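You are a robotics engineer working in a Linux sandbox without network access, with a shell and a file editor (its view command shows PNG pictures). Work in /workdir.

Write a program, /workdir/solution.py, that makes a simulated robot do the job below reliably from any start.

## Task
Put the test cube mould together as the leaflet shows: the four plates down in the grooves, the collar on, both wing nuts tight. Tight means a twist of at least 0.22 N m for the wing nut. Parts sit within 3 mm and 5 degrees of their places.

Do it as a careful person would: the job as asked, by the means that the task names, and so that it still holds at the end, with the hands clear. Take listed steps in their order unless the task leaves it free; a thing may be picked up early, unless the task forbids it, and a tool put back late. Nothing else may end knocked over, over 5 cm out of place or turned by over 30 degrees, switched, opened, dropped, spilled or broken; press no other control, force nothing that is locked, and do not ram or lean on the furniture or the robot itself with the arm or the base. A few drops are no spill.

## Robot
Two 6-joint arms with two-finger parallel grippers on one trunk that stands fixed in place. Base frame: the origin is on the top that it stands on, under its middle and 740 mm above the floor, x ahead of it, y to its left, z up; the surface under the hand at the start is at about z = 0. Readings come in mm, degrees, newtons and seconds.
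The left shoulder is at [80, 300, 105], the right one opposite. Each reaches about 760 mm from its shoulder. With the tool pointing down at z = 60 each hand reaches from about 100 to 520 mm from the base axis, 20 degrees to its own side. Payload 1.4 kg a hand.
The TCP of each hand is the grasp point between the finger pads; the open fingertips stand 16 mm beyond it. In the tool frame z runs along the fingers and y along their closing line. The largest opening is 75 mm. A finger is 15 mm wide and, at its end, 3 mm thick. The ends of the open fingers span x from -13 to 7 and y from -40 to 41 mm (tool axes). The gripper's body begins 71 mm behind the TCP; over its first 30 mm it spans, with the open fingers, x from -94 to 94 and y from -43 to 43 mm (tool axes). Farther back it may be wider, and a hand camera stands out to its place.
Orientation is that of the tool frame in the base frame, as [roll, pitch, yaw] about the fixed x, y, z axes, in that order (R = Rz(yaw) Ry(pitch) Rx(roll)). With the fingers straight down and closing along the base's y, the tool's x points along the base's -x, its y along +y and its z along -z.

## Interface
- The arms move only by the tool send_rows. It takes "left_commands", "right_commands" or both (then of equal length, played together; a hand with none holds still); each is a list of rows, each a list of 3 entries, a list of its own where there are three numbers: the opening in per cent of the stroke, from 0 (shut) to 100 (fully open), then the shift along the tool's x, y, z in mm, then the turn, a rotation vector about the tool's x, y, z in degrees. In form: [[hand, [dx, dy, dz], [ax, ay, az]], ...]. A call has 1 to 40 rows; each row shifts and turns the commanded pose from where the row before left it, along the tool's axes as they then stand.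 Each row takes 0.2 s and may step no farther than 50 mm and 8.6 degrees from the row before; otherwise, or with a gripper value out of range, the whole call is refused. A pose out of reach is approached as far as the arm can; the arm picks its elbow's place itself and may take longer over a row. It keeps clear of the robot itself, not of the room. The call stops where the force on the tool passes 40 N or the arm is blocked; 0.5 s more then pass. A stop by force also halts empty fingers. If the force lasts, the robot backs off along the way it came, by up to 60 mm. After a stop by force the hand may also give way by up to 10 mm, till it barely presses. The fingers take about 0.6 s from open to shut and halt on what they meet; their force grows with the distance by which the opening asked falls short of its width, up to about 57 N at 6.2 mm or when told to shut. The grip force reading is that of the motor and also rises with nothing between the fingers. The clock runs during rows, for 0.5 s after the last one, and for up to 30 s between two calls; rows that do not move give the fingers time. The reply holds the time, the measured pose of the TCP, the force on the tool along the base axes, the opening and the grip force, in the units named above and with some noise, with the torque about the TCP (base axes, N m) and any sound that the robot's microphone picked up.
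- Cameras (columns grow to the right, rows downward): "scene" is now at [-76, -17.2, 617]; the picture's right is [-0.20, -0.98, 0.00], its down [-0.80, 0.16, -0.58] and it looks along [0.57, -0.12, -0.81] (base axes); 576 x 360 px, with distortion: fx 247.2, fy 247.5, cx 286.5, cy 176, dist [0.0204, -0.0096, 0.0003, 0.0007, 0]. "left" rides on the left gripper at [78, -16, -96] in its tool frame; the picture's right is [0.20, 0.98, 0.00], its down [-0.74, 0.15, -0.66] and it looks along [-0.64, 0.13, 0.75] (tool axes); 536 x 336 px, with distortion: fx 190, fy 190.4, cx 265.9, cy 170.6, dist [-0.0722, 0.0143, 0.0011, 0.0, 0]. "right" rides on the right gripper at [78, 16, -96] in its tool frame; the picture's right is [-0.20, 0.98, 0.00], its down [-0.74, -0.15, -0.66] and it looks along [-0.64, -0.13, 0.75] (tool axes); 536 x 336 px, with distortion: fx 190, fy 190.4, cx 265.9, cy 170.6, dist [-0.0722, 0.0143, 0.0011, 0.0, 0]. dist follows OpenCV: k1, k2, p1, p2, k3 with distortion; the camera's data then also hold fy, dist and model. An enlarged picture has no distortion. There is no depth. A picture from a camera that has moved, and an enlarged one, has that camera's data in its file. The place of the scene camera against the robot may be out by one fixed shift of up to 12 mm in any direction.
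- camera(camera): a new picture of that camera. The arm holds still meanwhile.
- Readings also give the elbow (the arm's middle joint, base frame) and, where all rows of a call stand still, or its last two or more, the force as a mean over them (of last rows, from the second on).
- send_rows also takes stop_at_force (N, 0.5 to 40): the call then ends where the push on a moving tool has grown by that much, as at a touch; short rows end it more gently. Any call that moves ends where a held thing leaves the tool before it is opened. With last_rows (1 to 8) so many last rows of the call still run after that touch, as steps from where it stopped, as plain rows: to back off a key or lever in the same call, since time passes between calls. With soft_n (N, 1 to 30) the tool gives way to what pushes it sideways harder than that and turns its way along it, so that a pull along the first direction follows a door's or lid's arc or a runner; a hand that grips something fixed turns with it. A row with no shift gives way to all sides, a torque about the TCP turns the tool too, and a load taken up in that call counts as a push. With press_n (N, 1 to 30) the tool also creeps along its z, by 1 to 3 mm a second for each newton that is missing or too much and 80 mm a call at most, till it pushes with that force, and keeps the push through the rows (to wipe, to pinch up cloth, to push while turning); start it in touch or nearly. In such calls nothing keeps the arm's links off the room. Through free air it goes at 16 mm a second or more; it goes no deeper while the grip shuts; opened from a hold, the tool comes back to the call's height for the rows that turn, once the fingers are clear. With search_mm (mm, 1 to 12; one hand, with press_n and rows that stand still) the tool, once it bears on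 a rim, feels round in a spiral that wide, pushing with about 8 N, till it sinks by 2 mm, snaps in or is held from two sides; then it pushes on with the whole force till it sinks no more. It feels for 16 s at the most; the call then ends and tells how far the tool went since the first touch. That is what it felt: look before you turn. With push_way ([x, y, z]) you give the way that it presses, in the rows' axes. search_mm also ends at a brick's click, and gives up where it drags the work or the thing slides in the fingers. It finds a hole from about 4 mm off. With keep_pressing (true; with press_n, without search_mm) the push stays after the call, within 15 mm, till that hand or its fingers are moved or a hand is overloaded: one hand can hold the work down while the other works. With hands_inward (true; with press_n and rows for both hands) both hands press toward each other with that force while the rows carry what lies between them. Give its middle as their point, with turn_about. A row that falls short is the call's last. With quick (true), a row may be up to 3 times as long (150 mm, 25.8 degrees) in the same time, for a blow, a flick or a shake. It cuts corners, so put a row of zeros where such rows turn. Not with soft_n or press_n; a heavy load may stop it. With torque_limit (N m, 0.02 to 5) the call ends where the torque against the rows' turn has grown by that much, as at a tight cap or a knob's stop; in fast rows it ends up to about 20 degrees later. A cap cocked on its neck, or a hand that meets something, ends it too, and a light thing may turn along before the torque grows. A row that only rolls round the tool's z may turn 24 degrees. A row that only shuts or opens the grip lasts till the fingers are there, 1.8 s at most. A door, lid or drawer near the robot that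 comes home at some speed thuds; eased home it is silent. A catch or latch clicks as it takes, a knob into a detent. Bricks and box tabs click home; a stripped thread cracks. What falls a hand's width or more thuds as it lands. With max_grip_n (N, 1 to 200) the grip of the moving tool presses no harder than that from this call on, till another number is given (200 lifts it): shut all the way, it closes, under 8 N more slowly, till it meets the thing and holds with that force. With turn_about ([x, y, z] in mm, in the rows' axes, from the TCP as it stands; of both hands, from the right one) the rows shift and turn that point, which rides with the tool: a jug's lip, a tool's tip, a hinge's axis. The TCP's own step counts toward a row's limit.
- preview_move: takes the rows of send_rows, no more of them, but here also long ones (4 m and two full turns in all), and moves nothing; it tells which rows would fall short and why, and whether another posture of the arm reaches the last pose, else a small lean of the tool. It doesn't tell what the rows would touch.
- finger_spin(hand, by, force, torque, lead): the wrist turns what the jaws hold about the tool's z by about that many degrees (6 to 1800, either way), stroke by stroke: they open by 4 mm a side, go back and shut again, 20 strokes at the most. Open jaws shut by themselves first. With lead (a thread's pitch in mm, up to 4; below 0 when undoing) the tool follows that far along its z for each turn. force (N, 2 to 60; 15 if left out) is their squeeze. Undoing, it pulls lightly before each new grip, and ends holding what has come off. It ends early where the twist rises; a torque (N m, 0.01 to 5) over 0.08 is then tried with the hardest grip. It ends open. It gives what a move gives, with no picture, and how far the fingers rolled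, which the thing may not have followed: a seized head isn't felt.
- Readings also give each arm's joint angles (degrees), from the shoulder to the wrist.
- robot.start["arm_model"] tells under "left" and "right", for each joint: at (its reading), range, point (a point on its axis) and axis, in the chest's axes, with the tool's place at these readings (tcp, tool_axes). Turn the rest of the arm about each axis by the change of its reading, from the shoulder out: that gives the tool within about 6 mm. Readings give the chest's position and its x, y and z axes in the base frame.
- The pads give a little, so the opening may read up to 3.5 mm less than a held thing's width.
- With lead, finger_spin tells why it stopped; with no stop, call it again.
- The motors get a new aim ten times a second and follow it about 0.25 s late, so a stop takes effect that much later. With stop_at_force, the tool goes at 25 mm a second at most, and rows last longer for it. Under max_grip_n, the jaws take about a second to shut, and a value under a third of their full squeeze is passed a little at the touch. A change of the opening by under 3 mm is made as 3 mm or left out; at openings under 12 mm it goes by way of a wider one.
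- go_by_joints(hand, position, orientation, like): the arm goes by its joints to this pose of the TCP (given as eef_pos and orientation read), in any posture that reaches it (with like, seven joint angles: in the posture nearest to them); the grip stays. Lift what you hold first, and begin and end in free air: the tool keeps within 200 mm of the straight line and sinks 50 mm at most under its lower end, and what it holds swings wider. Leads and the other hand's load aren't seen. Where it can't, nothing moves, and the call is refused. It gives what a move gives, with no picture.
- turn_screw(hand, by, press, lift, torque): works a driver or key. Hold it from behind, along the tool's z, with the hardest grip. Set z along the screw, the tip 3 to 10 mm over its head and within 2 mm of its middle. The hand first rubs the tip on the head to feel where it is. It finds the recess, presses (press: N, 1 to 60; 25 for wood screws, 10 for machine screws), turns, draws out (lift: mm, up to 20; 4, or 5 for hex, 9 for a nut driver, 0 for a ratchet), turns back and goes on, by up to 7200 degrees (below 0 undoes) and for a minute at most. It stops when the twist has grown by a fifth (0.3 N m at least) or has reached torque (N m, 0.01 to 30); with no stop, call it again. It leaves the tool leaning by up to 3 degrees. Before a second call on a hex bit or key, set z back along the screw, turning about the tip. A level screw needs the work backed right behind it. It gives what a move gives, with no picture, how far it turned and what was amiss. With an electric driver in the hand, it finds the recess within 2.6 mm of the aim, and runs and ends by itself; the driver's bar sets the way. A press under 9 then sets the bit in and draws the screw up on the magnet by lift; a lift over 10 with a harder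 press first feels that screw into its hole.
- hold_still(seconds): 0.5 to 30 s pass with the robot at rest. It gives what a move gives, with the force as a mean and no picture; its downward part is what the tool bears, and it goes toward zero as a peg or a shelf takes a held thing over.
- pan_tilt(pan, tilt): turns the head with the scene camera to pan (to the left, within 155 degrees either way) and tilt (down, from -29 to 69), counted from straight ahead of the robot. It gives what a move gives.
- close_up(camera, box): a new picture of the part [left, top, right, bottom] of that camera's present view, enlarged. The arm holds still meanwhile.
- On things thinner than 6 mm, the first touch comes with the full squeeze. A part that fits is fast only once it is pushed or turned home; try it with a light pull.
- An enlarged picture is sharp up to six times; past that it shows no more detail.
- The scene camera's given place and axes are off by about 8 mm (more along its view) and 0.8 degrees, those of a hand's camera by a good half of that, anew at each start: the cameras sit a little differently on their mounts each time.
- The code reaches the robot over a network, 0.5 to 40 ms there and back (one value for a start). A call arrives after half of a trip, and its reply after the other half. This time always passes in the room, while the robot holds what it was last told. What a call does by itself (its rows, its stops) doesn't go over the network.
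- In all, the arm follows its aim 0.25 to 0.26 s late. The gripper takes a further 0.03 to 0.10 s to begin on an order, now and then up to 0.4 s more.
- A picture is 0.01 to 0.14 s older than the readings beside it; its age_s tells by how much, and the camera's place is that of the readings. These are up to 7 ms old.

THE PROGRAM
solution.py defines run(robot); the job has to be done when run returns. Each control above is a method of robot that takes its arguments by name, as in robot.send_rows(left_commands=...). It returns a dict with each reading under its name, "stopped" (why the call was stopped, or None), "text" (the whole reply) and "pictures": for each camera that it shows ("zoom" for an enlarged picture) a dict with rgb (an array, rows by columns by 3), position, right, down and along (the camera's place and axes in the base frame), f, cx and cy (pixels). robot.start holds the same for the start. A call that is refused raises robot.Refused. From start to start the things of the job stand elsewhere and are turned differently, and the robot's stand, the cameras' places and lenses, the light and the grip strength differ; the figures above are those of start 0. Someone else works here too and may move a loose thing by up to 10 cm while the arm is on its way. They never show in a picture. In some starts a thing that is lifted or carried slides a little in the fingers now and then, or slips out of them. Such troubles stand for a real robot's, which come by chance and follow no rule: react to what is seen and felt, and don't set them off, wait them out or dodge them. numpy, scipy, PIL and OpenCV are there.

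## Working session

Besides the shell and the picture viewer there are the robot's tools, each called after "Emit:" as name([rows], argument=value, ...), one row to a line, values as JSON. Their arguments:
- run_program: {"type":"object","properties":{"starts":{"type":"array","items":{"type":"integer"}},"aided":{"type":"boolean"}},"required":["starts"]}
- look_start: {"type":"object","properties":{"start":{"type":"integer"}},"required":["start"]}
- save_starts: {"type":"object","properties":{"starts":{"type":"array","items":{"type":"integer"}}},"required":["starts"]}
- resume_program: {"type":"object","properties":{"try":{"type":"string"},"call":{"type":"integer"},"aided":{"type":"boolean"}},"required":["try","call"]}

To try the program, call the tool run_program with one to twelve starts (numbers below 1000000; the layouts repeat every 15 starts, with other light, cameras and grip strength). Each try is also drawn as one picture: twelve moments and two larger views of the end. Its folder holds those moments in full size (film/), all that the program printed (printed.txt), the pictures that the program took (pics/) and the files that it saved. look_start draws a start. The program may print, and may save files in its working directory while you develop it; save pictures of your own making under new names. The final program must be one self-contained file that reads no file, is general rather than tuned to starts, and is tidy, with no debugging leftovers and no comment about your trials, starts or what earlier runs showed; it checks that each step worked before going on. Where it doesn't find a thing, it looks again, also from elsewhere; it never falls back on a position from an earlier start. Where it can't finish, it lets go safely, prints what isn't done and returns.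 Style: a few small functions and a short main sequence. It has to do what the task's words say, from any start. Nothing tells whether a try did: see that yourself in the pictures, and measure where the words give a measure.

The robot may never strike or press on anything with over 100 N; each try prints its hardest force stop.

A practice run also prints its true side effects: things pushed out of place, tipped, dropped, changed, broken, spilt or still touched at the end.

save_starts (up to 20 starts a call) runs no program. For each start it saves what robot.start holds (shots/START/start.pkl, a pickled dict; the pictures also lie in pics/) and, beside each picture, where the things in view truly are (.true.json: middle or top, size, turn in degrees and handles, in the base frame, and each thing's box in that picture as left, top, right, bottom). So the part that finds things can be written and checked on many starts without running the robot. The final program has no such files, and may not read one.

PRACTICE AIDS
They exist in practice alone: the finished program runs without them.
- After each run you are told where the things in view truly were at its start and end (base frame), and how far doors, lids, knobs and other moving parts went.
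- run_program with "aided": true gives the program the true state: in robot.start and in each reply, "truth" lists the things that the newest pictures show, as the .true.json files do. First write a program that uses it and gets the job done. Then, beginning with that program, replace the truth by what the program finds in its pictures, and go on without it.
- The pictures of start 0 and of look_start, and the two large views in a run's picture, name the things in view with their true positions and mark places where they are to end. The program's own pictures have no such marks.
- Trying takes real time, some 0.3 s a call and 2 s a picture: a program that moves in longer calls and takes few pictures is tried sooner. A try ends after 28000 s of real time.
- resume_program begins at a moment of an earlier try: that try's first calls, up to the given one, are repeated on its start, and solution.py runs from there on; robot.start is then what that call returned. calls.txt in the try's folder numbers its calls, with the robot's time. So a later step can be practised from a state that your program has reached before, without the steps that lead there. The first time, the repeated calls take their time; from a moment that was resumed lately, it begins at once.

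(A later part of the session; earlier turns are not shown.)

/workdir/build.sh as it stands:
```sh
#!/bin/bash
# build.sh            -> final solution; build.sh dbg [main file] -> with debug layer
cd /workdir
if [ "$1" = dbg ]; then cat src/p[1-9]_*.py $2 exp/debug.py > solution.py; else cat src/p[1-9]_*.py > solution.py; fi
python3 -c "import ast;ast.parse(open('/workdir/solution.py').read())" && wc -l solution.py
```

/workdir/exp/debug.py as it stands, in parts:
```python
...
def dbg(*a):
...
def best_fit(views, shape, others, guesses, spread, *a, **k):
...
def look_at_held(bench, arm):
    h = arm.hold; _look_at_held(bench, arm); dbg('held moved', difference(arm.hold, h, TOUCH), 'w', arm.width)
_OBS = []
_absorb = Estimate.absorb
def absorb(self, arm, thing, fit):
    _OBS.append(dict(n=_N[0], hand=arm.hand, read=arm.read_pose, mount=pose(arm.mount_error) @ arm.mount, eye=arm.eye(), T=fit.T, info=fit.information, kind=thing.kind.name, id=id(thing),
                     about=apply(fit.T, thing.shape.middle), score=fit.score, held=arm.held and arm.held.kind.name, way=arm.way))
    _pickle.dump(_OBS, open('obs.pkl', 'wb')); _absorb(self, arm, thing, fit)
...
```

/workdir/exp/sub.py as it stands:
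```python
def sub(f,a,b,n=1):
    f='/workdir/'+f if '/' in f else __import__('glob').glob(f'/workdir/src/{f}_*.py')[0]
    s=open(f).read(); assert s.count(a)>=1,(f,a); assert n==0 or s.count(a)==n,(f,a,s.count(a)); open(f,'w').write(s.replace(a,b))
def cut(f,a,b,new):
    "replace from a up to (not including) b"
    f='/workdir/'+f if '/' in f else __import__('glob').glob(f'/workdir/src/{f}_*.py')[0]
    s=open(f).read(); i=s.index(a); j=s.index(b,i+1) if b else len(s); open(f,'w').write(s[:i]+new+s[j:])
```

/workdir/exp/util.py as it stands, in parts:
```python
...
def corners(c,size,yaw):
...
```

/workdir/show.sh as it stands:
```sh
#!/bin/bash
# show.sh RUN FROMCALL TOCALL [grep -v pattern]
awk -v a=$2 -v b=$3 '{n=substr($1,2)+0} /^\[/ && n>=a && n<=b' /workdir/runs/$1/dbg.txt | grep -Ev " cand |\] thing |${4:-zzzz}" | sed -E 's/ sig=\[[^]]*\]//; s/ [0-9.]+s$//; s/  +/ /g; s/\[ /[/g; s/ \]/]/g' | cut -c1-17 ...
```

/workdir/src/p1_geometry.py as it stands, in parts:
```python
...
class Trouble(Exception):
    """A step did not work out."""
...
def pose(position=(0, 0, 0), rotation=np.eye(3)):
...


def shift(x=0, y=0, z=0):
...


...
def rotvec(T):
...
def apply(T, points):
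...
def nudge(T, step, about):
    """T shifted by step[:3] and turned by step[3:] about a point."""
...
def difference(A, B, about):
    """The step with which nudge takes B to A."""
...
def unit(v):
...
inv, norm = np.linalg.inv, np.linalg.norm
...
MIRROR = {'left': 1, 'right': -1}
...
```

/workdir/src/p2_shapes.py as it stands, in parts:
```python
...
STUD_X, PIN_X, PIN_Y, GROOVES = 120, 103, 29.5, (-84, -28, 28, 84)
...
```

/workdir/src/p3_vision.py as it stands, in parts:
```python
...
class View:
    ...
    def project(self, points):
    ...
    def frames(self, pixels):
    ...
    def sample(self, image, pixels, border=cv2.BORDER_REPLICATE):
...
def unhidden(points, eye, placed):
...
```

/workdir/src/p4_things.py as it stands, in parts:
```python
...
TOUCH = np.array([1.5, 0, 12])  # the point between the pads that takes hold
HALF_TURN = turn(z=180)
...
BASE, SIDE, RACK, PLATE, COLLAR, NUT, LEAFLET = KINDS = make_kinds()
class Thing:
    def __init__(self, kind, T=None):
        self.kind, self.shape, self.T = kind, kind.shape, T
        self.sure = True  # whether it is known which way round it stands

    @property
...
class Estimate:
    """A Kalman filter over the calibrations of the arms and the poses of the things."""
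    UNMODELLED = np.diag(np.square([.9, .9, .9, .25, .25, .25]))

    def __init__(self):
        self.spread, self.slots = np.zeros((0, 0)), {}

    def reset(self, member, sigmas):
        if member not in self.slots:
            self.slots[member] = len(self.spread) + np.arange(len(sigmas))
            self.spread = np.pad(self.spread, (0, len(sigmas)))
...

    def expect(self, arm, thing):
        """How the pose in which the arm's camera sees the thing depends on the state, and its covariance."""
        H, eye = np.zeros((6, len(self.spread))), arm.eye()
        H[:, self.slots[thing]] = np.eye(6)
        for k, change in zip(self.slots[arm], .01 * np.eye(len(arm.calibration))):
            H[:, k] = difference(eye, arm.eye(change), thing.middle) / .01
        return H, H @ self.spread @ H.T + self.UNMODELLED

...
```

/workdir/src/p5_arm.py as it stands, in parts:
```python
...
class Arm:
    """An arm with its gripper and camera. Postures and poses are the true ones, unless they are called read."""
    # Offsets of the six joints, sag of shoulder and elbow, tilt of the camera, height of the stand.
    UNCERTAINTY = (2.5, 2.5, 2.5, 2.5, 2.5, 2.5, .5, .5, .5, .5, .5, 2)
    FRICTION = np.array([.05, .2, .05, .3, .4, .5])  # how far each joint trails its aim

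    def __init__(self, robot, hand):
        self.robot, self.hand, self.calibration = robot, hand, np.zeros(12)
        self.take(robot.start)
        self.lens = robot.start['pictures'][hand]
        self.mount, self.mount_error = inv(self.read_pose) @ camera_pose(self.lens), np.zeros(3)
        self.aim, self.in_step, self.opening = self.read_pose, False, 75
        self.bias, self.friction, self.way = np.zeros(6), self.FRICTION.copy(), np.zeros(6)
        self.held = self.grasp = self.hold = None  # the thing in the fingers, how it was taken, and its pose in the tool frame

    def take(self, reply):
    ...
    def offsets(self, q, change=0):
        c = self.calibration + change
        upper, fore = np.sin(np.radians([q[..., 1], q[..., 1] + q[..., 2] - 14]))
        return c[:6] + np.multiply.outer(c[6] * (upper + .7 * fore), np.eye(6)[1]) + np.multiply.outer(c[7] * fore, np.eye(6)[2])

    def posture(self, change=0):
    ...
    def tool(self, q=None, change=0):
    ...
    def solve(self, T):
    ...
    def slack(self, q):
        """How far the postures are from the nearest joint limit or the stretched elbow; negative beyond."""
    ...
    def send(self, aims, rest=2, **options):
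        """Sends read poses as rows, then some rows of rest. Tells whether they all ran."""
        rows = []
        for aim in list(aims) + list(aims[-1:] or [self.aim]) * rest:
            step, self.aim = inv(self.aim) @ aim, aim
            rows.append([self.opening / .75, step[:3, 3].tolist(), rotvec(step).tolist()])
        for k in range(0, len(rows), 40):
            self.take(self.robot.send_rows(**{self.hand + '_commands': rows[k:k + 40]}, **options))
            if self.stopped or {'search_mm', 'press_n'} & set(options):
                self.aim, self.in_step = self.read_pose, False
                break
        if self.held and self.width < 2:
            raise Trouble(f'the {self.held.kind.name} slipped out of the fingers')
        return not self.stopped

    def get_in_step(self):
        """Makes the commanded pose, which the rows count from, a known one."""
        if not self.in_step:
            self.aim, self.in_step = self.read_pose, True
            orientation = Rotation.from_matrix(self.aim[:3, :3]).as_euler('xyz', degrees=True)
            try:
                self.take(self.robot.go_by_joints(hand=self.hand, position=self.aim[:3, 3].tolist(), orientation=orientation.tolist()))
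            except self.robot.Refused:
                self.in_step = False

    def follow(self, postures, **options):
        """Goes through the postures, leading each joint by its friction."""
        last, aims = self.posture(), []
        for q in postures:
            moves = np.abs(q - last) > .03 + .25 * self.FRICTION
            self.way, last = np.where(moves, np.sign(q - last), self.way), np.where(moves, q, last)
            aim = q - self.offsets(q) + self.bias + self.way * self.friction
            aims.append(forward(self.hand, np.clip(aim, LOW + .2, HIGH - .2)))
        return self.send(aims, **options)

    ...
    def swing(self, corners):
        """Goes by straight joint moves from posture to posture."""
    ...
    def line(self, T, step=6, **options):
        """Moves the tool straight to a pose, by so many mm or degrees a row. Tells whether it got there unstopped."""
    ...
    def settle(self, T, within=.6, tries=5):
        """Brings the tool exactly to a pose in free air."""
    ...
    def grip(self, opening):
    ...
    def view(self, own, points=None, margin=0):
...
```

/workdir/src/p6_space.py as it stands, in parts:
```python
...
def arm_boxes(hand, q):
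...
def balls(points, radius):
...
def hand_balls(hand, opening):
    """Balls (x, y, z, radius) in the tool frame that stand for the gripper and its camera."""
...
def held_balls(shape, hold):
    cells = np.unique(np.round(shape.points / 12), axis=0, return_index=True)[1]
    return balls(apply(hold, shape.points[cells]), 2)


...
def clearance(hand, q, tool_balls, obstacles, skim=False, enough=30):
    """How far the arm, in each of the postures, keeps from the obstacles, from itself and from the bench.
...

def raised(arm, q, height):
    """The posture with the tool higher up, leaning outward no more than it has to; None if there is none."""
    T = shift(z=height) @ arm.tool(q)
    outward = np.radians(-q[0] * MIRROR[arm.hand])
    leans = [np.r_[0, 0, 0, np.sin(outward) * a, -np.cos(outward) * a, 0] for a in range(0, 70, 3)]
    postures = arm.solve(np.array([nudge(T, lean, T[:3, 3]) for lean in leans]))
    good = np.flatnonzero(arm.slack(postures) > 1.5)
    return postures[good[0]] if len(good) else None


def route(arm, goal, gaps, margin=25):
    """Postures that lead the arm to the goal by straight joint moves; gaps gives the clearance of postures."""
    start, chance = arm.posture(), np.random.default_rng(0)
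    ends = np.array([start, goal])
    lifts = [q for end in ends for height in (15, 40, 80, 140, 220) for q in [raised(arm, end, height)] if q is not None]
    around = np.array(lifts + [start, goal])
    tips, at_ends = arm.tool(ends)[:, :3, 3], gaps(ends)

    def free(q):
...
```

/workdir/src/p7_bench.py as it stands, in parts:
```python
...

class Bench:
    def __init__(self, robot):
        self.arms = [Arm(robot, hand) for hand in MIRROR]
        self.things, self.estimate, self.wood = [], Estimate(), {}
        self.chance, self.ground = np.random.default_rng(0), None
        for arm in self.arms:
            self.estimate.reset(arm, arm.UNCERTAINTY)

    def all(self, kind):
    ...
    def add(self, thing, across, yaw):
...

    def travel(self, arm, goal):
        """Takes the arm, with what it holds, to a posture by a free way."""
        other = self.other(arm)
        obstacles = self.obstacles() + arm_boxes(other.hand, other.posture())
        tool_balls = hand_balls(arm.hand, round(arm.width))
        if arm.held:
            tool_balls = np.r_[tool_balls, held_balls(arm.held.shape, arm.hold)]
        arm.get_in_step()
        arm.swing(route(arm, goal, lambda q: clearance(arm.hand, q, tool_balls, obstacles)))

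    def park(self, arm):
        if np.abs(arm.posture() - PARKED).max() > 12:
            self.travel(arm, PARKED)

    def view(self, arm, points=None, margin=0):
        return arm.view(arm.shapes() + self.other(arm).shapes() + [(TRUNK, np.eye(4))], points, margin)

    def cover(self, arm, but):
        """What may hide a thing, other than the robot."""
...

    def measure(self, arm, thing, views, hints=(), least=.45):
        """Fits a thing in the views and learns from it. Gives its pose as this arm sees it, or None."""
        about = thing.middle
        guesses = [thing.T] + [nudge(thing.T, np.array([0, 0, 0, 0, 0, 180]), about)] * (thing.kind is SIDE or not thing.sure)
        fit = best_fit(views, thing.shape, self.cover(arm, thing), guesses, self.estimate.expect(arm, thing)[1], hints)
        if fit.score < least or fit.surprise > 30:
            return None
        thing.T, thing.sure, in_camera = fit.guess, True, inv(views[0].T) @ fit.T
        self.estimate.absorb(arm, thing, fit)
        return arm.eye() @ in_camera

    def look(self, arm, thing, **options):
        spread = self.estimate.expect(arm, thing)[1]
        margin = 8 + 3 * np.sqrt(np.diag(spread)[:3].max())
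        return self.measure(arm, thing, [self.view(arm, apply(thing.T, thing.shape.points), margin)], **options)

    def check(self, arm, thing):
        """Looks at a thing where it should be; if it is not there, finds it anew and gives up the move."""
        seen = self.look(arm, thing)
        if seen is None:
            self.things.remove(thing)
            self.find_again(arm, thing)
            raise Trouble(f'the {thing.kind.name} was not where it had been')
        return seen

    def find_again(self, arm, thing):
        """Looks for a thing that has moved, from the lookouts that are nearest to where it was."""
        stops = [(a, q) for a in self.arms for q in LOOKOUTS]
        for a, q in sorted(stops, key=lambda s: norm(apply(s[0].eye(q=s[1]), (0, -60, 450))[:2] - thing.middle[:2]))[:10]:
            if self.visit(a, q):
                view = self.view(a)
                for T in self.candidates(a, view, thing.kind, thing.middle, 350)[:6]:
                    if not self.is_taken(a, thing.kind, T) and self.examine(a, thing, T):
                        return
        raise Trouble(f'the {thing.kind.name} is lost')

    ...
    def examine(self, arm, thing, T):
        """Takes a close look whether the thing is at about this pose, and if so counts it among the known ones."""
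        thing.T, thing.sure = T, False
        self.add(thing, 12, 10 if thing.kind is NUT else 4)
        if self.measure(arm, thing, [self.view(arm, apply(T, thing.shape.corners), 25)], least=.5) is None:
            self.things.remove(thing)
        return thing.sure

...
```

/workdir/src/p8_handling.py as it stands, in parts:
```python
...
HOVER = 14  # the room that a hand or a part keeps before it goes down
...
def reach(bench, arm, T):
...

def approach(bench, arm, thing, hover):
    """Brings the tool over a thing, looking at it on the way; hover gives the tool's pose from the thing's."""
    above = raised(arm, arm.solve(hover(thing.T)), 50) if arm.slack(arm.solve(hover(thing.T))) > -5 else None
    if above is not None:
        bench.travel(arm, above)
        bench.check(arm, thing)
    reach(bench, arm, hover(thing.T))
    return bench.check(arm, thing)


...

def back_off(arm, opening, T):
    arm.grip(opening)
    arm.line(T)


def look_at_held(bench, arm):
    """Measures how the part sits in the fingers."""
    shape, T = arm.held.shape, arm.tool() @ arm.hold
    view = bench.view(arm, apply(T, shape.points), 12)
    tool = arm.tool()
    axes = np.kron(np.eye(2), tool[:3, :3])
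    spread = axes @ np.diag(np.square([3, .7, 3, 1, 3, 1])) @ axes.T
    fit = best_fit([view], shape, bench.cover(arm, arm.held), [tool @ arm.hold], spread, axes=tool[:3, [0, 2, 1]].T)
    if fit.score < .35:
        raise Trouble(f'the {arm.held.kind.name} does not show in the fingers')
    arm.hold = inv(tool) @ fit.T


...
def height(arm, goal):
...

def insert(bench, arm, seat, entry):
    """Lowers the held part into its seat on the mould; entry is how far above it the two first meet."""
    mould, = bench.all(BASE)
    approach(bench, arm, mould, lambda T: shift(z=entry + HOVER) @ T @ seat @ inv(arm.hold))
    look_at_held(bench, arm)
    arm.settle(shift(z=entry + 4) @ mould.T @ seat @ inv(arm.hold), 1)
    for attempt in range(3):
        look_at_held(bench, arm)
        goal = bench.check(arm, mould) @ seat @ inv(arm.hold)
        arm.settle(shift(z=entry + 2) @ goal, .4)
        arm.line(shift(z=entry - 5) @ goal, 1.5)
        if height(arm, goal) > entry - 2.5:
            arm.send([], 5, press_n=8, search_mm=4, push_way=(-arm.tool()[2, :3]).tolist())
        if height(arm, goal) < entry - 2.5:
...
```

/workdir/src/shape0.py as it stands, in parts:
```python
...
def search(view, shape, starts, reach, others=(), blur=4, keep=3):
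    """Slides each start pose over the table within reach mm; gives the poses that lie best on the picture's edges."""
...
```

View /workdir/tmp/a.png

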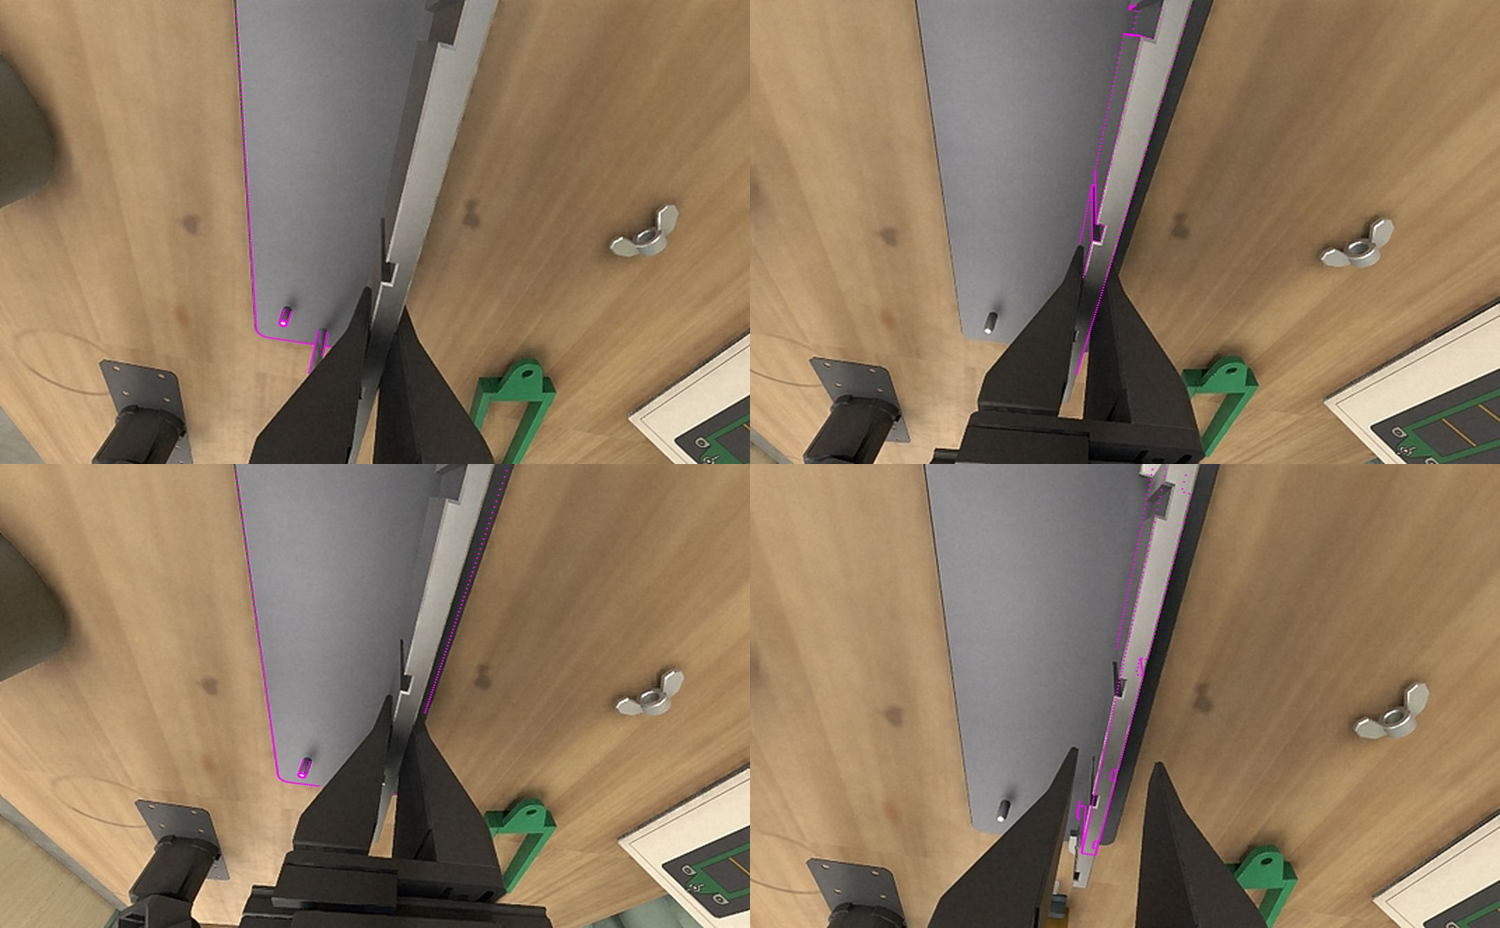

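```bash
cd /workdir
python3 - <<'EOF'
exec(open('/workdir/exp/sub.py').read())
# wandering offsets
sub('p5','''    # Offsets of the six joints, sag of shoulder and elbow, tilt of the camera, height of the stand.
    UNCERTAINTY = (2.5, 2.5, 2.5, 2.5, 2.5, 2.5, .5, .5, .5, .5, .5, 2)
''','''    # The calibration: offsets of the six joints, sag of shoulder and elbow, tilt of the camera,
    # height of the stand, and further offsets of the joints that hold only near the present posture.
    LOCAL = np.array([.15, .15, .2, .25, .25, .25])
    UNCERTAINTY = np.r_[[2.5] * 6, .5, .5, .5, .5, .5, 2, LOCAL]
''')
sub('p5','np.zeros(12)','np.zeros(18)')
sub('p5','return c[:6] + np.multiply','return c[:6] + c[12:] + np.multiply')
sub('p4','np.diag(np.square([.9, .9, .9, .25, .25, .25]))','np.diag(np.square([.25, .25, .4, .12, .12, .06]))')
sub('p4','self.spread, self.slots = np.zeros((0, 0)), {}','self.spread, self.slots, self.postures = np.zeros((0, 0)), {}, {}')
sub('p4','''    def expect(self''','''    def fade(self, arm):
        """Forgets the arm's local offsets as far as it has moved since it last looked."""
        q, k = arm.posture(), self.slots[arm][12:]
        kept = np.exp(-np.square((q - self.postures.get(arm, q)) / 45).sum())
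        self.postures[arm] = q
        arm.calibration[12:] *= kept
        self.spread[k] *= kept
        self.spread[:, k] *= kept
        self.spread[k, k] += (1 - kept**2) * arm.LOCAL**2

    def expect(self''')
sub('p7','''    def view(self, arm, points=None, margin=0):
''','''    def view(self, arm, points=None, margin=0):
        self.estimate.fade(arm)
''')
cut('p7','    def measure(self','    def look(self','''    def measure(self, arm, thing, views, hints=(), least=.3):
        """Fits a thing in the views and learns from it. Tells whether it is there."""
        guesses = [thing.T] + [nudge(thing.T, np.array([0, 0, 0, 0, 0, 180]), thing.middle)] * (not thing.sure)
        fit = best_fit(views, thing.shape, self.cover(arm, thing), guesses, self.estimate.expect(arm, thing)[1], hints)
        if fit.score < least or fit.surprise > 35:
            return False
        thing.T, thing.sure = fit.guess, True
        self.estimate.absorb(arm, thing, fit)
        if thing.kind is SIDE:
            thing.evidence += notches(views[0], fit.T, self.cover(arm, thing))
            if thing.evidence < 0:
                thing.T, thing.evidence = thing.T @ HALF_TURN, -thing.evidence
        return True

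''')
sub('p7','class Bench:','''def notches(view, T, others):
    """How much more the top of a side looks notched toward its +y than toward its -y."""
    points = apply(T, [(x + dx, y, 49.8) for x in GROOVES for y in (3, -3) for dx in (-7, 0, 7)])
    pixels = view.project(points)
    shows = (view.frames(pixels) & unhidden(points, view.T[:3, 3], view.own + others)).reshape(4, 6).all(1)
    tones = view.sample(view.tone, pixels[None]).reshape(4, 2, 3, 3)
    contrast = norm(tones[:, :, 1] - tones[:, :, ::2].mean(2), axis=2)
    return (contrast[:, 0] - contrast[:, 1]).clip(-.4, .4)[shows].sum()


class Bench:''')
sub('p4','''        self.sure = True  # whether it is known which way round it stands
''','''        self.sure, self.evidence = True, 0  # whether it is known which way round it stands, and how surely
''')
sub('p7','thing.T, thing.sure = T, False','thing.T, thing.sure, thing.evidence = T, False, 0')
sub('p7','least=.5) is None:','least=.5) is False:')
sub('p7','''        if self.measure(arm, thing, [self.view(arm, apply(T, thing.shape.corners), 25)], least=.5) is False:''','''        if not self.measure(arm, thing, [self.view(arm, apply(T, thing.shape.corners), 25)], least=.5):''')
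cut('p7','        seen = self.look(arm, thing)','    def find_again','''        before = thing.T
        if not self.look(arm, thing):
            self.things.remove(thing)
            self.find_again(arm, thing)
            raise Trouble(f'the {thing.kind.name} was not where it had been')
        if norm(rotvec(inv(before) @ thing.T)) > 90:
            raise Trouble(f'the {thing.kind.name} stands the other way round')

''')
# route
cut('p6','def route(',None,'''def route(arm, goal, gaps, margin=28):
    """Postures that lead the arm to the goal by straight joint moves; gaps gives the clearance of postures.

    The way keeps the margin, but for its ends, from which it draws away, and for going straight up or down there.
    """
    ends, chance = np.array([arm.posture(), goal]), np.random.default_rng(0)
    lifts = [(q, end) for end in (0, 1) for height in (0, 15, 35, 60, 100, 150, 220)
             for q in [raised(arm, ends[end], height) if height else ends[end]] if q is not None]
    around, columns = (np.array(column) for column in zip(*lifts))
    tips, at_ends = arm.tool(ends)[:, :3, 3], gaps(ends)
    last = list(columns).index(1)

    def free(q, rate):
        away = norm(arm.tool(q)[:, None, :3, 3] - tips, axis=2)
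        return gaps(q) >= np.minimum((at_ends - 2.5 + rate * away).min(1), margin)

    for count, rate in ((0, .3), (150, .3), (150, .1), (500, .03)):
        a, b = around[chance.integers(len(around), size=(2, count))]
        extra = a + (b - a) * chance.random((count, 1)) + chance.normal(size=(count, 6)) * chance.uniform(3, 40, (count, 1))
        extra = extra[arm.slack(extra) > 1]
        nodes = np.concatenate([around, extra[free(extra, rate)] if len(extra) else extra])
        lengths = norm((nodes[:, None] - nodes) * (7, 7, 6, 4, 3, 2), axis=2) + 40
        checked = set()
        for _ in range(400):
            total, before = dijkstra(lengths, indices=last, return_predecessors=True)
            if total[0] > 1e8:
                break
            path = [0]
            while path[-1] != last:
                path.append(before[path[-1]])
            for i, j in zip(path, path[1:]):
                upright = max(i, j) < len(around) and columns[i] == columns[j]
                if (i, j) not in checked and not free(np.linspace(nodes[i], nodes[j], int(lengths[i, j] / 8)), 0 if upright else rate).all():
                    lengths[i, j] = lengths[j, i] = 1e9
                    break
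                checked.add((i, j))
            else:
                return list(nodes[path[1:]])
    raise Trouble(f'the {arm.hand} arm finds no free way')


''')
sub('p6','np.round(shape.points / 12), axis=0, return_index=True)[1]\n    return balls(apply(hold, shape.points[cells]), 2)','np.round(shape.points / 10), axis=0, return_index=True)[1]\n    return balls(apply(hold, shape.points[cells]), 2)')
cut('p8','def approach(','def back_off','''def approach(bench, arm, thing, hover, length):
    """Brings the tool over a thing; hover gives the tool's pose from the thing's.

    On the way it looks from higher up, and from where the camera sees the near end of so long a part.
    """
    T = hover(thing.T)
    ahead = unit(T[:3, 0] * (1, 1, 0)) * max(length / 2 - 60, 0)
    views = [raised(arm, pose(share * ahead) @ T, 50) for share in (1, .6, 0)]
    gaps = bench.gaps(arm)
    for q in [q for q in views if q is not None and gaps(q[None])[0] > 12][:1]:
        bench.travel(arm, q)
        bench.check(arm, thing)
    reach(bench, arm, hover(thing.T))
    bench.check(arm, thing)


def pick(bench, arm, thing, grasp):
    bench.park(bench.other(arm))
    arm.grip(grasp.opening)
    up = shift(z=thing.kind.depth + HOVER)
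    approach(bench, arm, thing, lambda T: up @ T @ grasp.T, np.ptp(thing.shape.corners[:, 0]))
    goal = thing.T @ grasp.T
    arm.settle(shift(z=thing.kind.depth + 4) @ goal, 1.2)
    if arm.line(goal, stop_at_force=22):
        arm.settle(goal, 1, 2)
        arm.grip(0)
    if arm.stopped or not -4 < arm.width - grasp.width < 1.5:
        back_off(arm, grasp.opening, up @ goal)
        raise Trouble(f'the {thing.kind.name} was not caught')
    bench.things.remove(thing)
    off = difference(inv(arm.tool()) @ thing.T, inv(grasp.T), TOUCH)
    arm.held, arm.grasp, arm.hold = thing, grasp, nudge(inv(grasp.T), off * (1, 0, 1, 0, 1, 0), TOUCH)
    arm.line(up @ goal)
    look_at_held(bench, arm)


''')
sub('p6','''def raised(arm, q, height):
    """The posture with the tool higher up, leaning outward no more than it has to; None if there is none."""
    T = shift(z=height) @ arm.tool(q)
    outward = np.radians(-q[0] * MIRROR[arm.hand])
''','''def raised(arm, T, height):
    """The posture with the tool higher up than T, leaning outward no more than it has to; None if there is none."""
    T = shift(z=height) @ T
    outward = np.arctan2(T[1, 3] - 300 * MIRROR[arm.hand], T[0, 3] - 60)
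''')
sub('p6','raised(arm, ends[end], height)','raised(arm, arm.tool(ends[end]), height)')
cut('p7','    def travel(self','    def park','''    def gaps(self, arm):
        """A function that gives the clearance of the arm and of what it holds, for postures."""
        other = self.other(arm)
        obstacles = self.obstacles() + arm_boxes(other.hand, other.posture())
        tool_balls = hand_balls(arm.hand, round(arm.width))
        if arm.held:
            tool_balls = np.r_[tool_balls, held_balls(arm.held.shape, arm.hold)]
        return lambda q: clearance(arm.hand, q, tool_balls, obstacles)

    def travel(self, arm, goal):
        arm.swing(route(arm, goal, self.gaps(arm)))

''')
sub('p5',"self.aim, self.in_step, self.opening = self.read_pose, False, 75","self.aim, self.opening = self.read_pose, 75")
sub('p5','''            if self.stopped or {'search_mm', 'press_n'} & set(options):
                self.aim, self.in_step = self.read_pose, False
''','''            if self.stopped:
                self.aim = self.read_pose
''')
cut('p5','        if not self.in_step:','    def follow','''        orientation = Rotation.from_matrix(self.aim[:3, :3]).as_euler('xyz', degrees=True)
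        self.take(self.robot.go_by_joints(hand=self.hand, position=self.aim[:3, 3].tolist(), orientation=orientation.tolist()))

''')
cut('p8','def insert(',None,'''def work_in(arm, goal, entry):
    """Presses lightly and circles ever wider, till the held part sinks in below its entry."""
    radius, touch = .6, apply(goal, TOUCH)
    for _ in range(16):
        before = height(arm, goal)
        if before < entry - 5 or radius > 4.5:
            break
        angles = np.linspace(0, 2 * np.pi, int(8 + 4 * radius))
        arm.follow(arm.solve(np.array([nudge(goal, np.array([radius * np.cos(a), radius * np.sin(a), before - 2, 0, 0, .3 * np.sin(3 * a)]), touch)
                                       for a in angles])), rest=1)
        radius += .5 * (height(arm, goal) > before - 1)
    return height(arm, goal) < entry - 5


def insert(bench, arm, seat, entry):
    """Lowers the held part into its seat on the mould; entry is how far above it the two first meet."""
    mould, = bench.all(BASE)
    approach(bench, arm, mould, lambda T: shift(z=entry + HOVER) @ T @ seat @ inv(arm.hold), np.ptp(arm.held.shape.corners[:, 0]))
    for attempt in range(3):
        look_at_held(bench, arm)
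        goal = mould.T @ seat @ inv(arm.hold)
        arm.settle(shift(z=entry + 2.5) @ goal, .6, 6)
        arm.line(shift(z=entry - 2) @ goal, 1)
        if work_in(arm, goal, entry):
            sunk = arm.tool()
            arm.line(shift(z=-height(arm, goal) - 2.5) @ sunk, 3, stop_at_force=25)
            if height(arm, goal) < 2:
                return
        arm.line(shift(z=entry + 6) @ goal)
        bench.check(arm, mould)
    raise Trouble(f'the {arm.held.kind.name} does not go in')


''')
sub('p8','''    spread = axes @ np.diag(np.square([3, .7, 3, 1, 3, 1])) @ axes.T
    fit = best_fit([view], shape, bench.cover(arm, arm.held), [tool @ arm.hold], spread, axes=tool[:3, [0, 2, 1]].T)
    if fit.score < .35:
''','''    still, slid = (best_fit([view], shape, bench.cover(arm, arm.held), [tool @ arm.hold], axes @ np.diag(np.square(sigmas)) @ axes.T,
                            axes=tool[:3, [0, 2, 1]].T) for sigmas in ((.7, .4, .7, .5, .7, .5), (4, .7, 4, 1, 4, 1)))
    fit = slid if slid.score > still.score + .05 or still.surprise > 16 else still
    if fit.score < .3:
''')
sub('exp/debug.py',"_OBS = []","""_work_in = work_in
def work_in(arm, goal, entry):
    f = arm.follow; P = goal @ arm.hold; tr = []
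    def show():
        d = difference(arm.tool(), goal, apply(goal, TOUCH)); tr.append(np.r_[d[:3] @ P[:3, :3], d[3:] @ P[:3, :3]] - (0, 0, entry, 0, 0, 0))
    def g(*a, **k): r = f(*a, **k); show(); return r
    show(); arm.follow = g
    try: r = _work_in(arm, goal, entry)
    finally: del arm.follow
    dbg(f'WORK {arm.held.kind.name} {r} n={len(tr) - 1} z={np.array(tr)[:, 2]} first={tr[0]} last={tr[-1]}'); return r
_notches = notches
def notches(*a): r = _notches(*a); dbg(f'notch {r:.2f}'); return r
_OBS = []""")
sub('exp/debug.py',"id=id(thing),","id=id(thing), cal=arm.calibration.copy(),")
EOF
./build.sh dbg
```

```text
1395 solution.py
```

Emit:
run_program(starts=[4,2])

```text
start 4: the program ran to its end; ended at 1206 s after 546 calls; force stops 0; side effects: none; picture: runs/013_start4/film.png
truly, at the start (base frame, mm): mould base middle [214.0, 20.0, 44.0], turned -86.0 degrees; grooved side middle [365.0, 277.0, 25.0], turned -1.0 degrees; grooved side middle [216.0, 352.0, 25.0], turned -93.0 degrees; cross plate middle [235.0, -224.0, 29.0], turned -90.0 degrees; cross plate middle [235.0, -268.0, 29.0], turned -90.0 degrees; cross plate middle [235.0, -312.0, 29.0], turned -90.0 degrees; cross plate middle [235.0, -356.0, 29.0], turned -90.0 degrees; filling collar middle [439.0, -203.0, 10.0], turned -73.0 degrees; wing nut middle [413.0, 43.0, 8.0], turned -116.0 degrees; wing nut middle [353.0, 200.0, 8.0], turned 118.0 degrees; leaflet middle [664.0, 71.0, 133.0], turned -92.0 degrees
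truly, at the end (base frame, mm): mould base middle [214.0, 20.0, 44.0], turned -86.0 degrees; grooved side middle [244.0, 22.0, 33.0], turned -86.0 degrees; grooved side middle [185.0, 17.0, 33.0], turned 94.0 degrees; cross plate middle [216.0, -8.0, 33.0], turned -85.0 degrees; cross plate middle [220.0, -64.0, 33.0], turned -85.0 degrees; cross plate middle [208.0, 103.0, 33.0], turned 94.0 degrees; cross plate middle [212.0, 48.0, 33.0], turned -85.0 degrees; filling collar middle [214.0, 19.0, 68.0], turned -86.0 degrees; wing nut middle [413.0, 43.0, 8.0], turned -116.0 degrees; wing nut middle [353.0, 200.0, 8.0], turned 118.0 degrees; leaflet middle [664.0, 71.0, 133.0], turned -92.0 degrees

start 2: the program ran to its end; ended at 58 s after 46 calls; force stops 0; side effects: none; picture: runs/013_start2/film.png
truly, at the start (base frame, mm): mould base middle [282.0, 14.0, 44.0], turned 147.0 degrees; grooved side middle [404.0, 270.0, 25.0], turned -120.0 degrees; grooved side middle [177.0, 383.0, 25.0], turned 93.0 degrees; cross plate middle [235.0, -124.0, 29.0], turned -90.0 degrees; cross plate middle [235.0, -168.0, 29.0], turned -90.0 degrees; cross plate middle [235.0, -212.0, 29.0], turned -90.0 degrees; cross plate middle [235.0, -256.0, 29.0], turned -90.0 degrees; filling collar middle [416.0, -217.0, 10.0], turned 18.0 degrees; wing nut middle [266.0, 360.0, 8.0], turned 111.0 degrees; wing nut middle [294.0, 213.0, 8.0], turned -118.0 degrees; leaflet middle [665.0, 217.0, 133.0], turned -87.0 degrees
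truly, at the end (base frame, mm): mould base middle [282.0, 14.0, 44.0], turned 147.0 degrees; grooved side middle [404.0, 270.0, 25.0], turned -120.0 degrees; grooved side middle [177.0, 383.0, 25.0], turned 93.0 degrees; cross plate middle [235.0, -124.0, 29.0], turned -90.0 degrees; cross plate middle [235.0, -168.0, 29.0], turned -90.0 degrees; cross plate middle [235.0, -212.0, 29.0], turned -90.0 degrees; cross plate middle [235.0, -256.0, 29.0], turned -90.0 degrees; filling collar middle [416.0, -217.0, 10.0], turned 18.0 degrees; wing nut middle [266.0, 360.0, 8.0], turned 111.0 degrees; wing nut middle [294.0, 213.0, 8.0], turned -118.0 degrees; leaflet middle [665.0, 217.0, 133.0], turned -87.0 degrees
<run_path>.Trouble: no way found to move a side
```

```bash
cd /workdir; grep -aE 'WORK|TROUBLE|STOPPED|plan|real' runs/013_start4/dbg.txt | sed -E 's/  +/ /g; s/\[ /[/g; s/ \]/]/g' | cut -c1-220 | awk '!/plan/ || !/relays=False/' ; echo; ./show.sh 013_start2 30 50 'swing'
```

```text
[59 t95] WORK side True n=1 z=[-3.5 -6.] first=[0.3 -0.7 -3.5 -0.2 0.1 -0.2] last=[0.2 -0.3 -6. -0.2 0. -0.2]
[71 t112] WORK side True n=2 z=[-1.5 -3.8 -6.1] first=[0.3 -1. -1.5 -0.5 -0. 0.] last=[0.3 -1.6 -6.1 -0.2 0.1 0.]
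[80 t125] WORK side True n=2 z=[-1.9 -3.4 -5.1] first=[0.1 0. -1.9 -0.1 0.1 0.1] last=[0.5 -1.2 -5.1 -0.2 0.1 0.1]
[117 t216] WORK side False n=9 z=[-0.8 -2.7 -3.6 -3.1 -3.2 -3.2 -3.2 -3.4 -3.3 -3.3] first=[0.6 -0.1 -0.8 -0. -0.1 0.] last=[0.8 3.1 -3.3 0.4 -0.4 -0.2]
[134 t253] WORK side True n=8 z=[-0.6 -1.7 -3.1 -3.7 -3.1 -3.1 -3. -3.6 -5.1] first=[0.2 -0. -0.6 0.1 0. 0.1] last=[4.4 3.3 -5.1 -0.2 -0.8 -0.2]
[171 t344] WORK plate False n=8 z=[1. 0.9 0.9 1. 0.8 0.8 1.2 1.1 1.] first=[1.2 0.5 1. -0. 0.5 0.1] last=[-1.8 -0.6 1. -0.3 -0.2 0.3]
[189 t387] WORK plate False n=8 z=[1. 1. 1. 1. 1. 0.9 0.9 0.9 1.2] first=[0.1 -0.1 1. -0.3 0.3 0.] last=[-1.6 -0. 1.2 -0.5 -0.1 0.3]
[201 t404] WORK plate True n=3 z=[-0.6 -2.7 -4.7 -6.4] first=[0.8 -0.7 -0.6 -0. 0.1 0.2] last=[-0.4 0.4 -6.4 -0.2 0. 0.2]
[236 t488] WORK plate False n=8 z=[0.7 1.3 1.2 0.8 0.8 0.7 1. 1. 0.9] first=[-0.1 -0.9 0.7 -0.1 0.1 -0.1] last=[-1.2 0.3 0.9 -0.5 -0.2 -0.1]
[252 t528] WORK plate False n=8 z=[0.7 0.6 0.5 0.6 0.5 0.5 0.4 0.2 0.2] first=[0.8 -0.3 0.7 -0.2 -0.1 0.2] last=[-0.2 0.2 0.2 -0.4 -0.6 -0.4]
[266 t567] WORK plate False n=8 z=[0.6 0.4 0.5 0.5 0.4 0.5 0.1 0.1 -0.2] first=[0.9 0.1 0.6 -0.2 0.2 0.1] last=[0.8 -0.3 -0.2 -0.3 -0.5 -0.1]
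[268 t568] TROUBLE the plate does not go in
[308 t654] WORK plate False n=8 z=[-0.2 -0.6 -0.7 -1. -1. -1. -1. -1. -1.2] first=[0.4 0.7 -0.2 0.1 0. 0.] last=[-0.1 1. -1.2 0. -0.8 -0.1]
[321 t692] WORK plate False n=8 z=[0. -0.6 -0.6 -0.6 -0.7 -0.8 -0.7 -0.7 -0.6] first=[-0.2 -0.5 0. -0. -0. -0.1] last=[-2.8 0.1 -0.6 -0.3 0.1 -0.2]
[334 t730] WORK plate False n=8 z=[-0.4 -0.5 -0.7 -0.5 -0.6 -0.7 -0.7 -0.8 -1.1] first=[0.9 0.9 -0.4 0. -0.1 0.] last=[-0.5 1.6 -1.1 -0.3 -0.7 -0.1]
[336 t731] TROUBLE the plate does not go in
[363 t782] WORK plate True n=2 z=[-1.1 -2.7 -5.2] first=[-0. -1.1 -1.1 -0.2 0. -0.1] last=[0.1 -1. -5.2 0.2 -0.2 0.3]
[392 t834] WORK plate True n=2 z=[-2.3 -3.4 -5.4] first=[0.3 -0.8 -2.3 -0.1 0.3 -0.] last=[-0.3 -1. -5.4 -0.2 0.3 0.2]
[396 t841] plan plate at [242.1 -310.8 29.] relays=True: cost 7.1 right grasp 8 -> (322.7,-153.3,0.0|0.0,0.0,133.9) 1.8s
[443 t945] WORK plate False n=8 z=[1. 0.7 0.7 0.6 0.6 0.6 0.7 0.3 0.5] first=[-0.6 0.1 1. 0. 0.3 -0.1] last=[-4.6 -0.3 0.5 -0.4 0.3 -0.3]
[461 t988] WORK plate False n=8 z=[1.2 0.7 0.4 0.5 0.5 0.5 0.5 0.2 0.2] first=[0.2 0.5 1.2 -0.2 0.3 0.1] last=[-5.2 0.4 0.2 -0.3 0.2 -0.3]
[475 t1028] WORK plate False n=8 z=[0.9 0.4 0.4 0.4 0.4 0.4 0.5 0.5 0.4] first=[-0.3 0.3 0.9 -0.2 0.4 0.1] last=[-4.9 1.6 0.4 -0.3 0.1 -0.4]
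[477 t1029] TROUBLE the plate does not go in
[513 t1134] WORK plate True n=9 z=[-0.2 0.2 -0. 0.1 0.2 -0. -1.7 -3.1 -3.9 -5.1] first=[-1.3 0.2 -0.2 0. 0.2 -0.2] last=[1.1 0.4 -5.1 -0.1 0.4 -0.]
[542 t1200] WORK collar True n=2 z=[-1.5 -4.2 -7.2] first=[-0.5 -1. -1.5 -0.1 0.1 0.1] last=[-0.2 -0.9 -7.2 -0. -0. -0.]
[546 t1206] real 1657s

[32 t42] fit#16 collar sc=0.38 su=3 (408.2,-195.8,2.3|-0.0,-0.6,19.2) d=[7.3 -2.5 2.3 0.2 -0.5 -0.3]
[33 t42] fit#17 rack sc=0.55 su=1 (233.4,-178.3,-2.0|0.1,0.3,-89.6) d=[-5.9 -0.8 -2. 0.3 -0.1 0.4]
[34 t42] fit#18 nut sc=0.18 su=0 (234.8,-80.9,-0.0|-0.0,0.0,155.7) d=[-0.5 0.3 -0. 0. -0. -4.7]
[35 t42] fit#19 nut sc=0.23 su=0 (228.7,-93.6,8.0|90.0,-0.0,150.5) d=[-3.3 5.2 -0. 0. 0. -2.7]
[36 t42] fit#20 nut sc=0.20 su=2 (401.9,-51.7,0.1|-0.0,0.0,157.2) d=[11.6 -10.5 0.1 -0. -0. 2.5]
[37 t42] fit#21 nut sc=0.13 su=2 (404.3,-66.7,-0.0|-0.0,0.0,75.1) d=[-13.5 -13. -0. -0. 0. 0.7]
[38 t42] fit#22 leaflet sc=0.14 su=0 (777.7,39.5,-0.1|0.0,-0.0,165.4) d=[-2.1 -7.2 -0.1 -0. 0. 0.4]
[42 t54] fit#23 base sc=0.71 su=5 (264.1,34.8,3.3|0.7,0.0,-30.7) d=[-2. 13.1 3.3 0.6 -0.2 -0.]
[43 t54] fit#24 side sc=0.63 su=1 (375.6,278.9,0.4|-0.0,-0.1,62.0) d=[6.4 -6.6 0.4 0.1 -0. -1.]
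[43 t54] notch 1.60
[44 t54] fit#25 nut sc=0.33 su=1 (155.2,284.3,-0.1|0.0,0.0,89.6) d=[4. -13.7 -0.1 -0. 0. -2.1]
[45 t54] fit#26 nut sc=0.57 su=3 (224.6,362.1,7.8|90.0,0.0,112.6) d=[1.9 -21.3 -0.2 -0. 0. 1.6]
[46 t54] fit#27 leaflet sc=0.73 su=8 (639.9,235.1,-0.4|-0.1,0.1,-85.0) d=[-21.3 -24.2 -0.4 0.1 0.1 -4.]
[46 t54] plan side at [385.9 269.9 25.1] relays=False: cost inf left grasp 0 -> 0
[46 t54] plan side at [374.3 280.8 25.1] relays=False: cost inf left grasp 0 -> 0
[46 t54] plan side at [385.9 269.9 25.1] relays=True: cost inf left grasp 0 -> 0
[46 t54] plan side at [374.3 280.8 25.1] relays=True: cost inf left grasp 0 -> 0
[46 t54] TROUBLE no way found to move a side
[46 t54] plan side at [385.9 269.9 25.1] relays=False: cost inf left grasp 0 -> 0
[46 t54] plan side at [374.3 280.8 25.1] relays=False: cost inf left grasp 0 -> 0
[46 t54] plan side at [385.9 269.9 25.1] relays=True: cost inf left grasp 0 -> 0
[46 t54] plan side at [374.3 280.8 25.1] relays=True: cost inf left grasp 0 -> 0
[46 t54] TROUBLE no way found to move a side
[46 t54] plan side at [385.9 269.9 25.1] relays=False: cost inf left grasp 0 -> 0
[46 t54] plan side at [374.3 280.8 25.1] relays=False: cost inf left grasp 0 -> 0
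[46 t54] plan side at [385.9 269.9 25.1] relays=True: cost inf left grasp 0 -> 0
[46 t54] plan side at [374.3 280.8 25.1] relays=True: cost inf left grasp 0 -> 0
[46 t54] TROUBLE no way found to move a side
[46 t54] plan side at [385.9 269.9 25.1] relays=False: cost inf left grasp 0 -> 0
[46 t54] plan side at [374.3 280.8 25.1] relays=False: cost inf left grasp 0 -> 0
[46 t54] plan side at [385.9 269.9 25.1] relays=True: cost inf left grasp 0 -> 0
[46 t54] plan side at [374.3 280.8 25.1] relays=True: cost inf left grasp 0 -> 0
[46 t54] TROUBLE no way found to move a side
[46 t54] Traceback (most recent call last):
[46 t54] cal left [-0.7 -0.6 -0.6 2.8 -0.8 1.8 -0. -0. -0.2 0.1 -0.1 0.4 0. -0. 0.1 0.2 -0.2 0.1] gap [0.5 1.7 0.7 2.3 4. 5.5]
[46 t54] cal right [0.4 -0.5 1. 3.5 -2.1 2.8 -0. 0. -0. 0.1 0.1 0.1 -0. 0. 0.1 0.1 0.1 -0.1] gap [0.9 2.3 1.2 2.4 4.4 5.]
[46 t54] real
```

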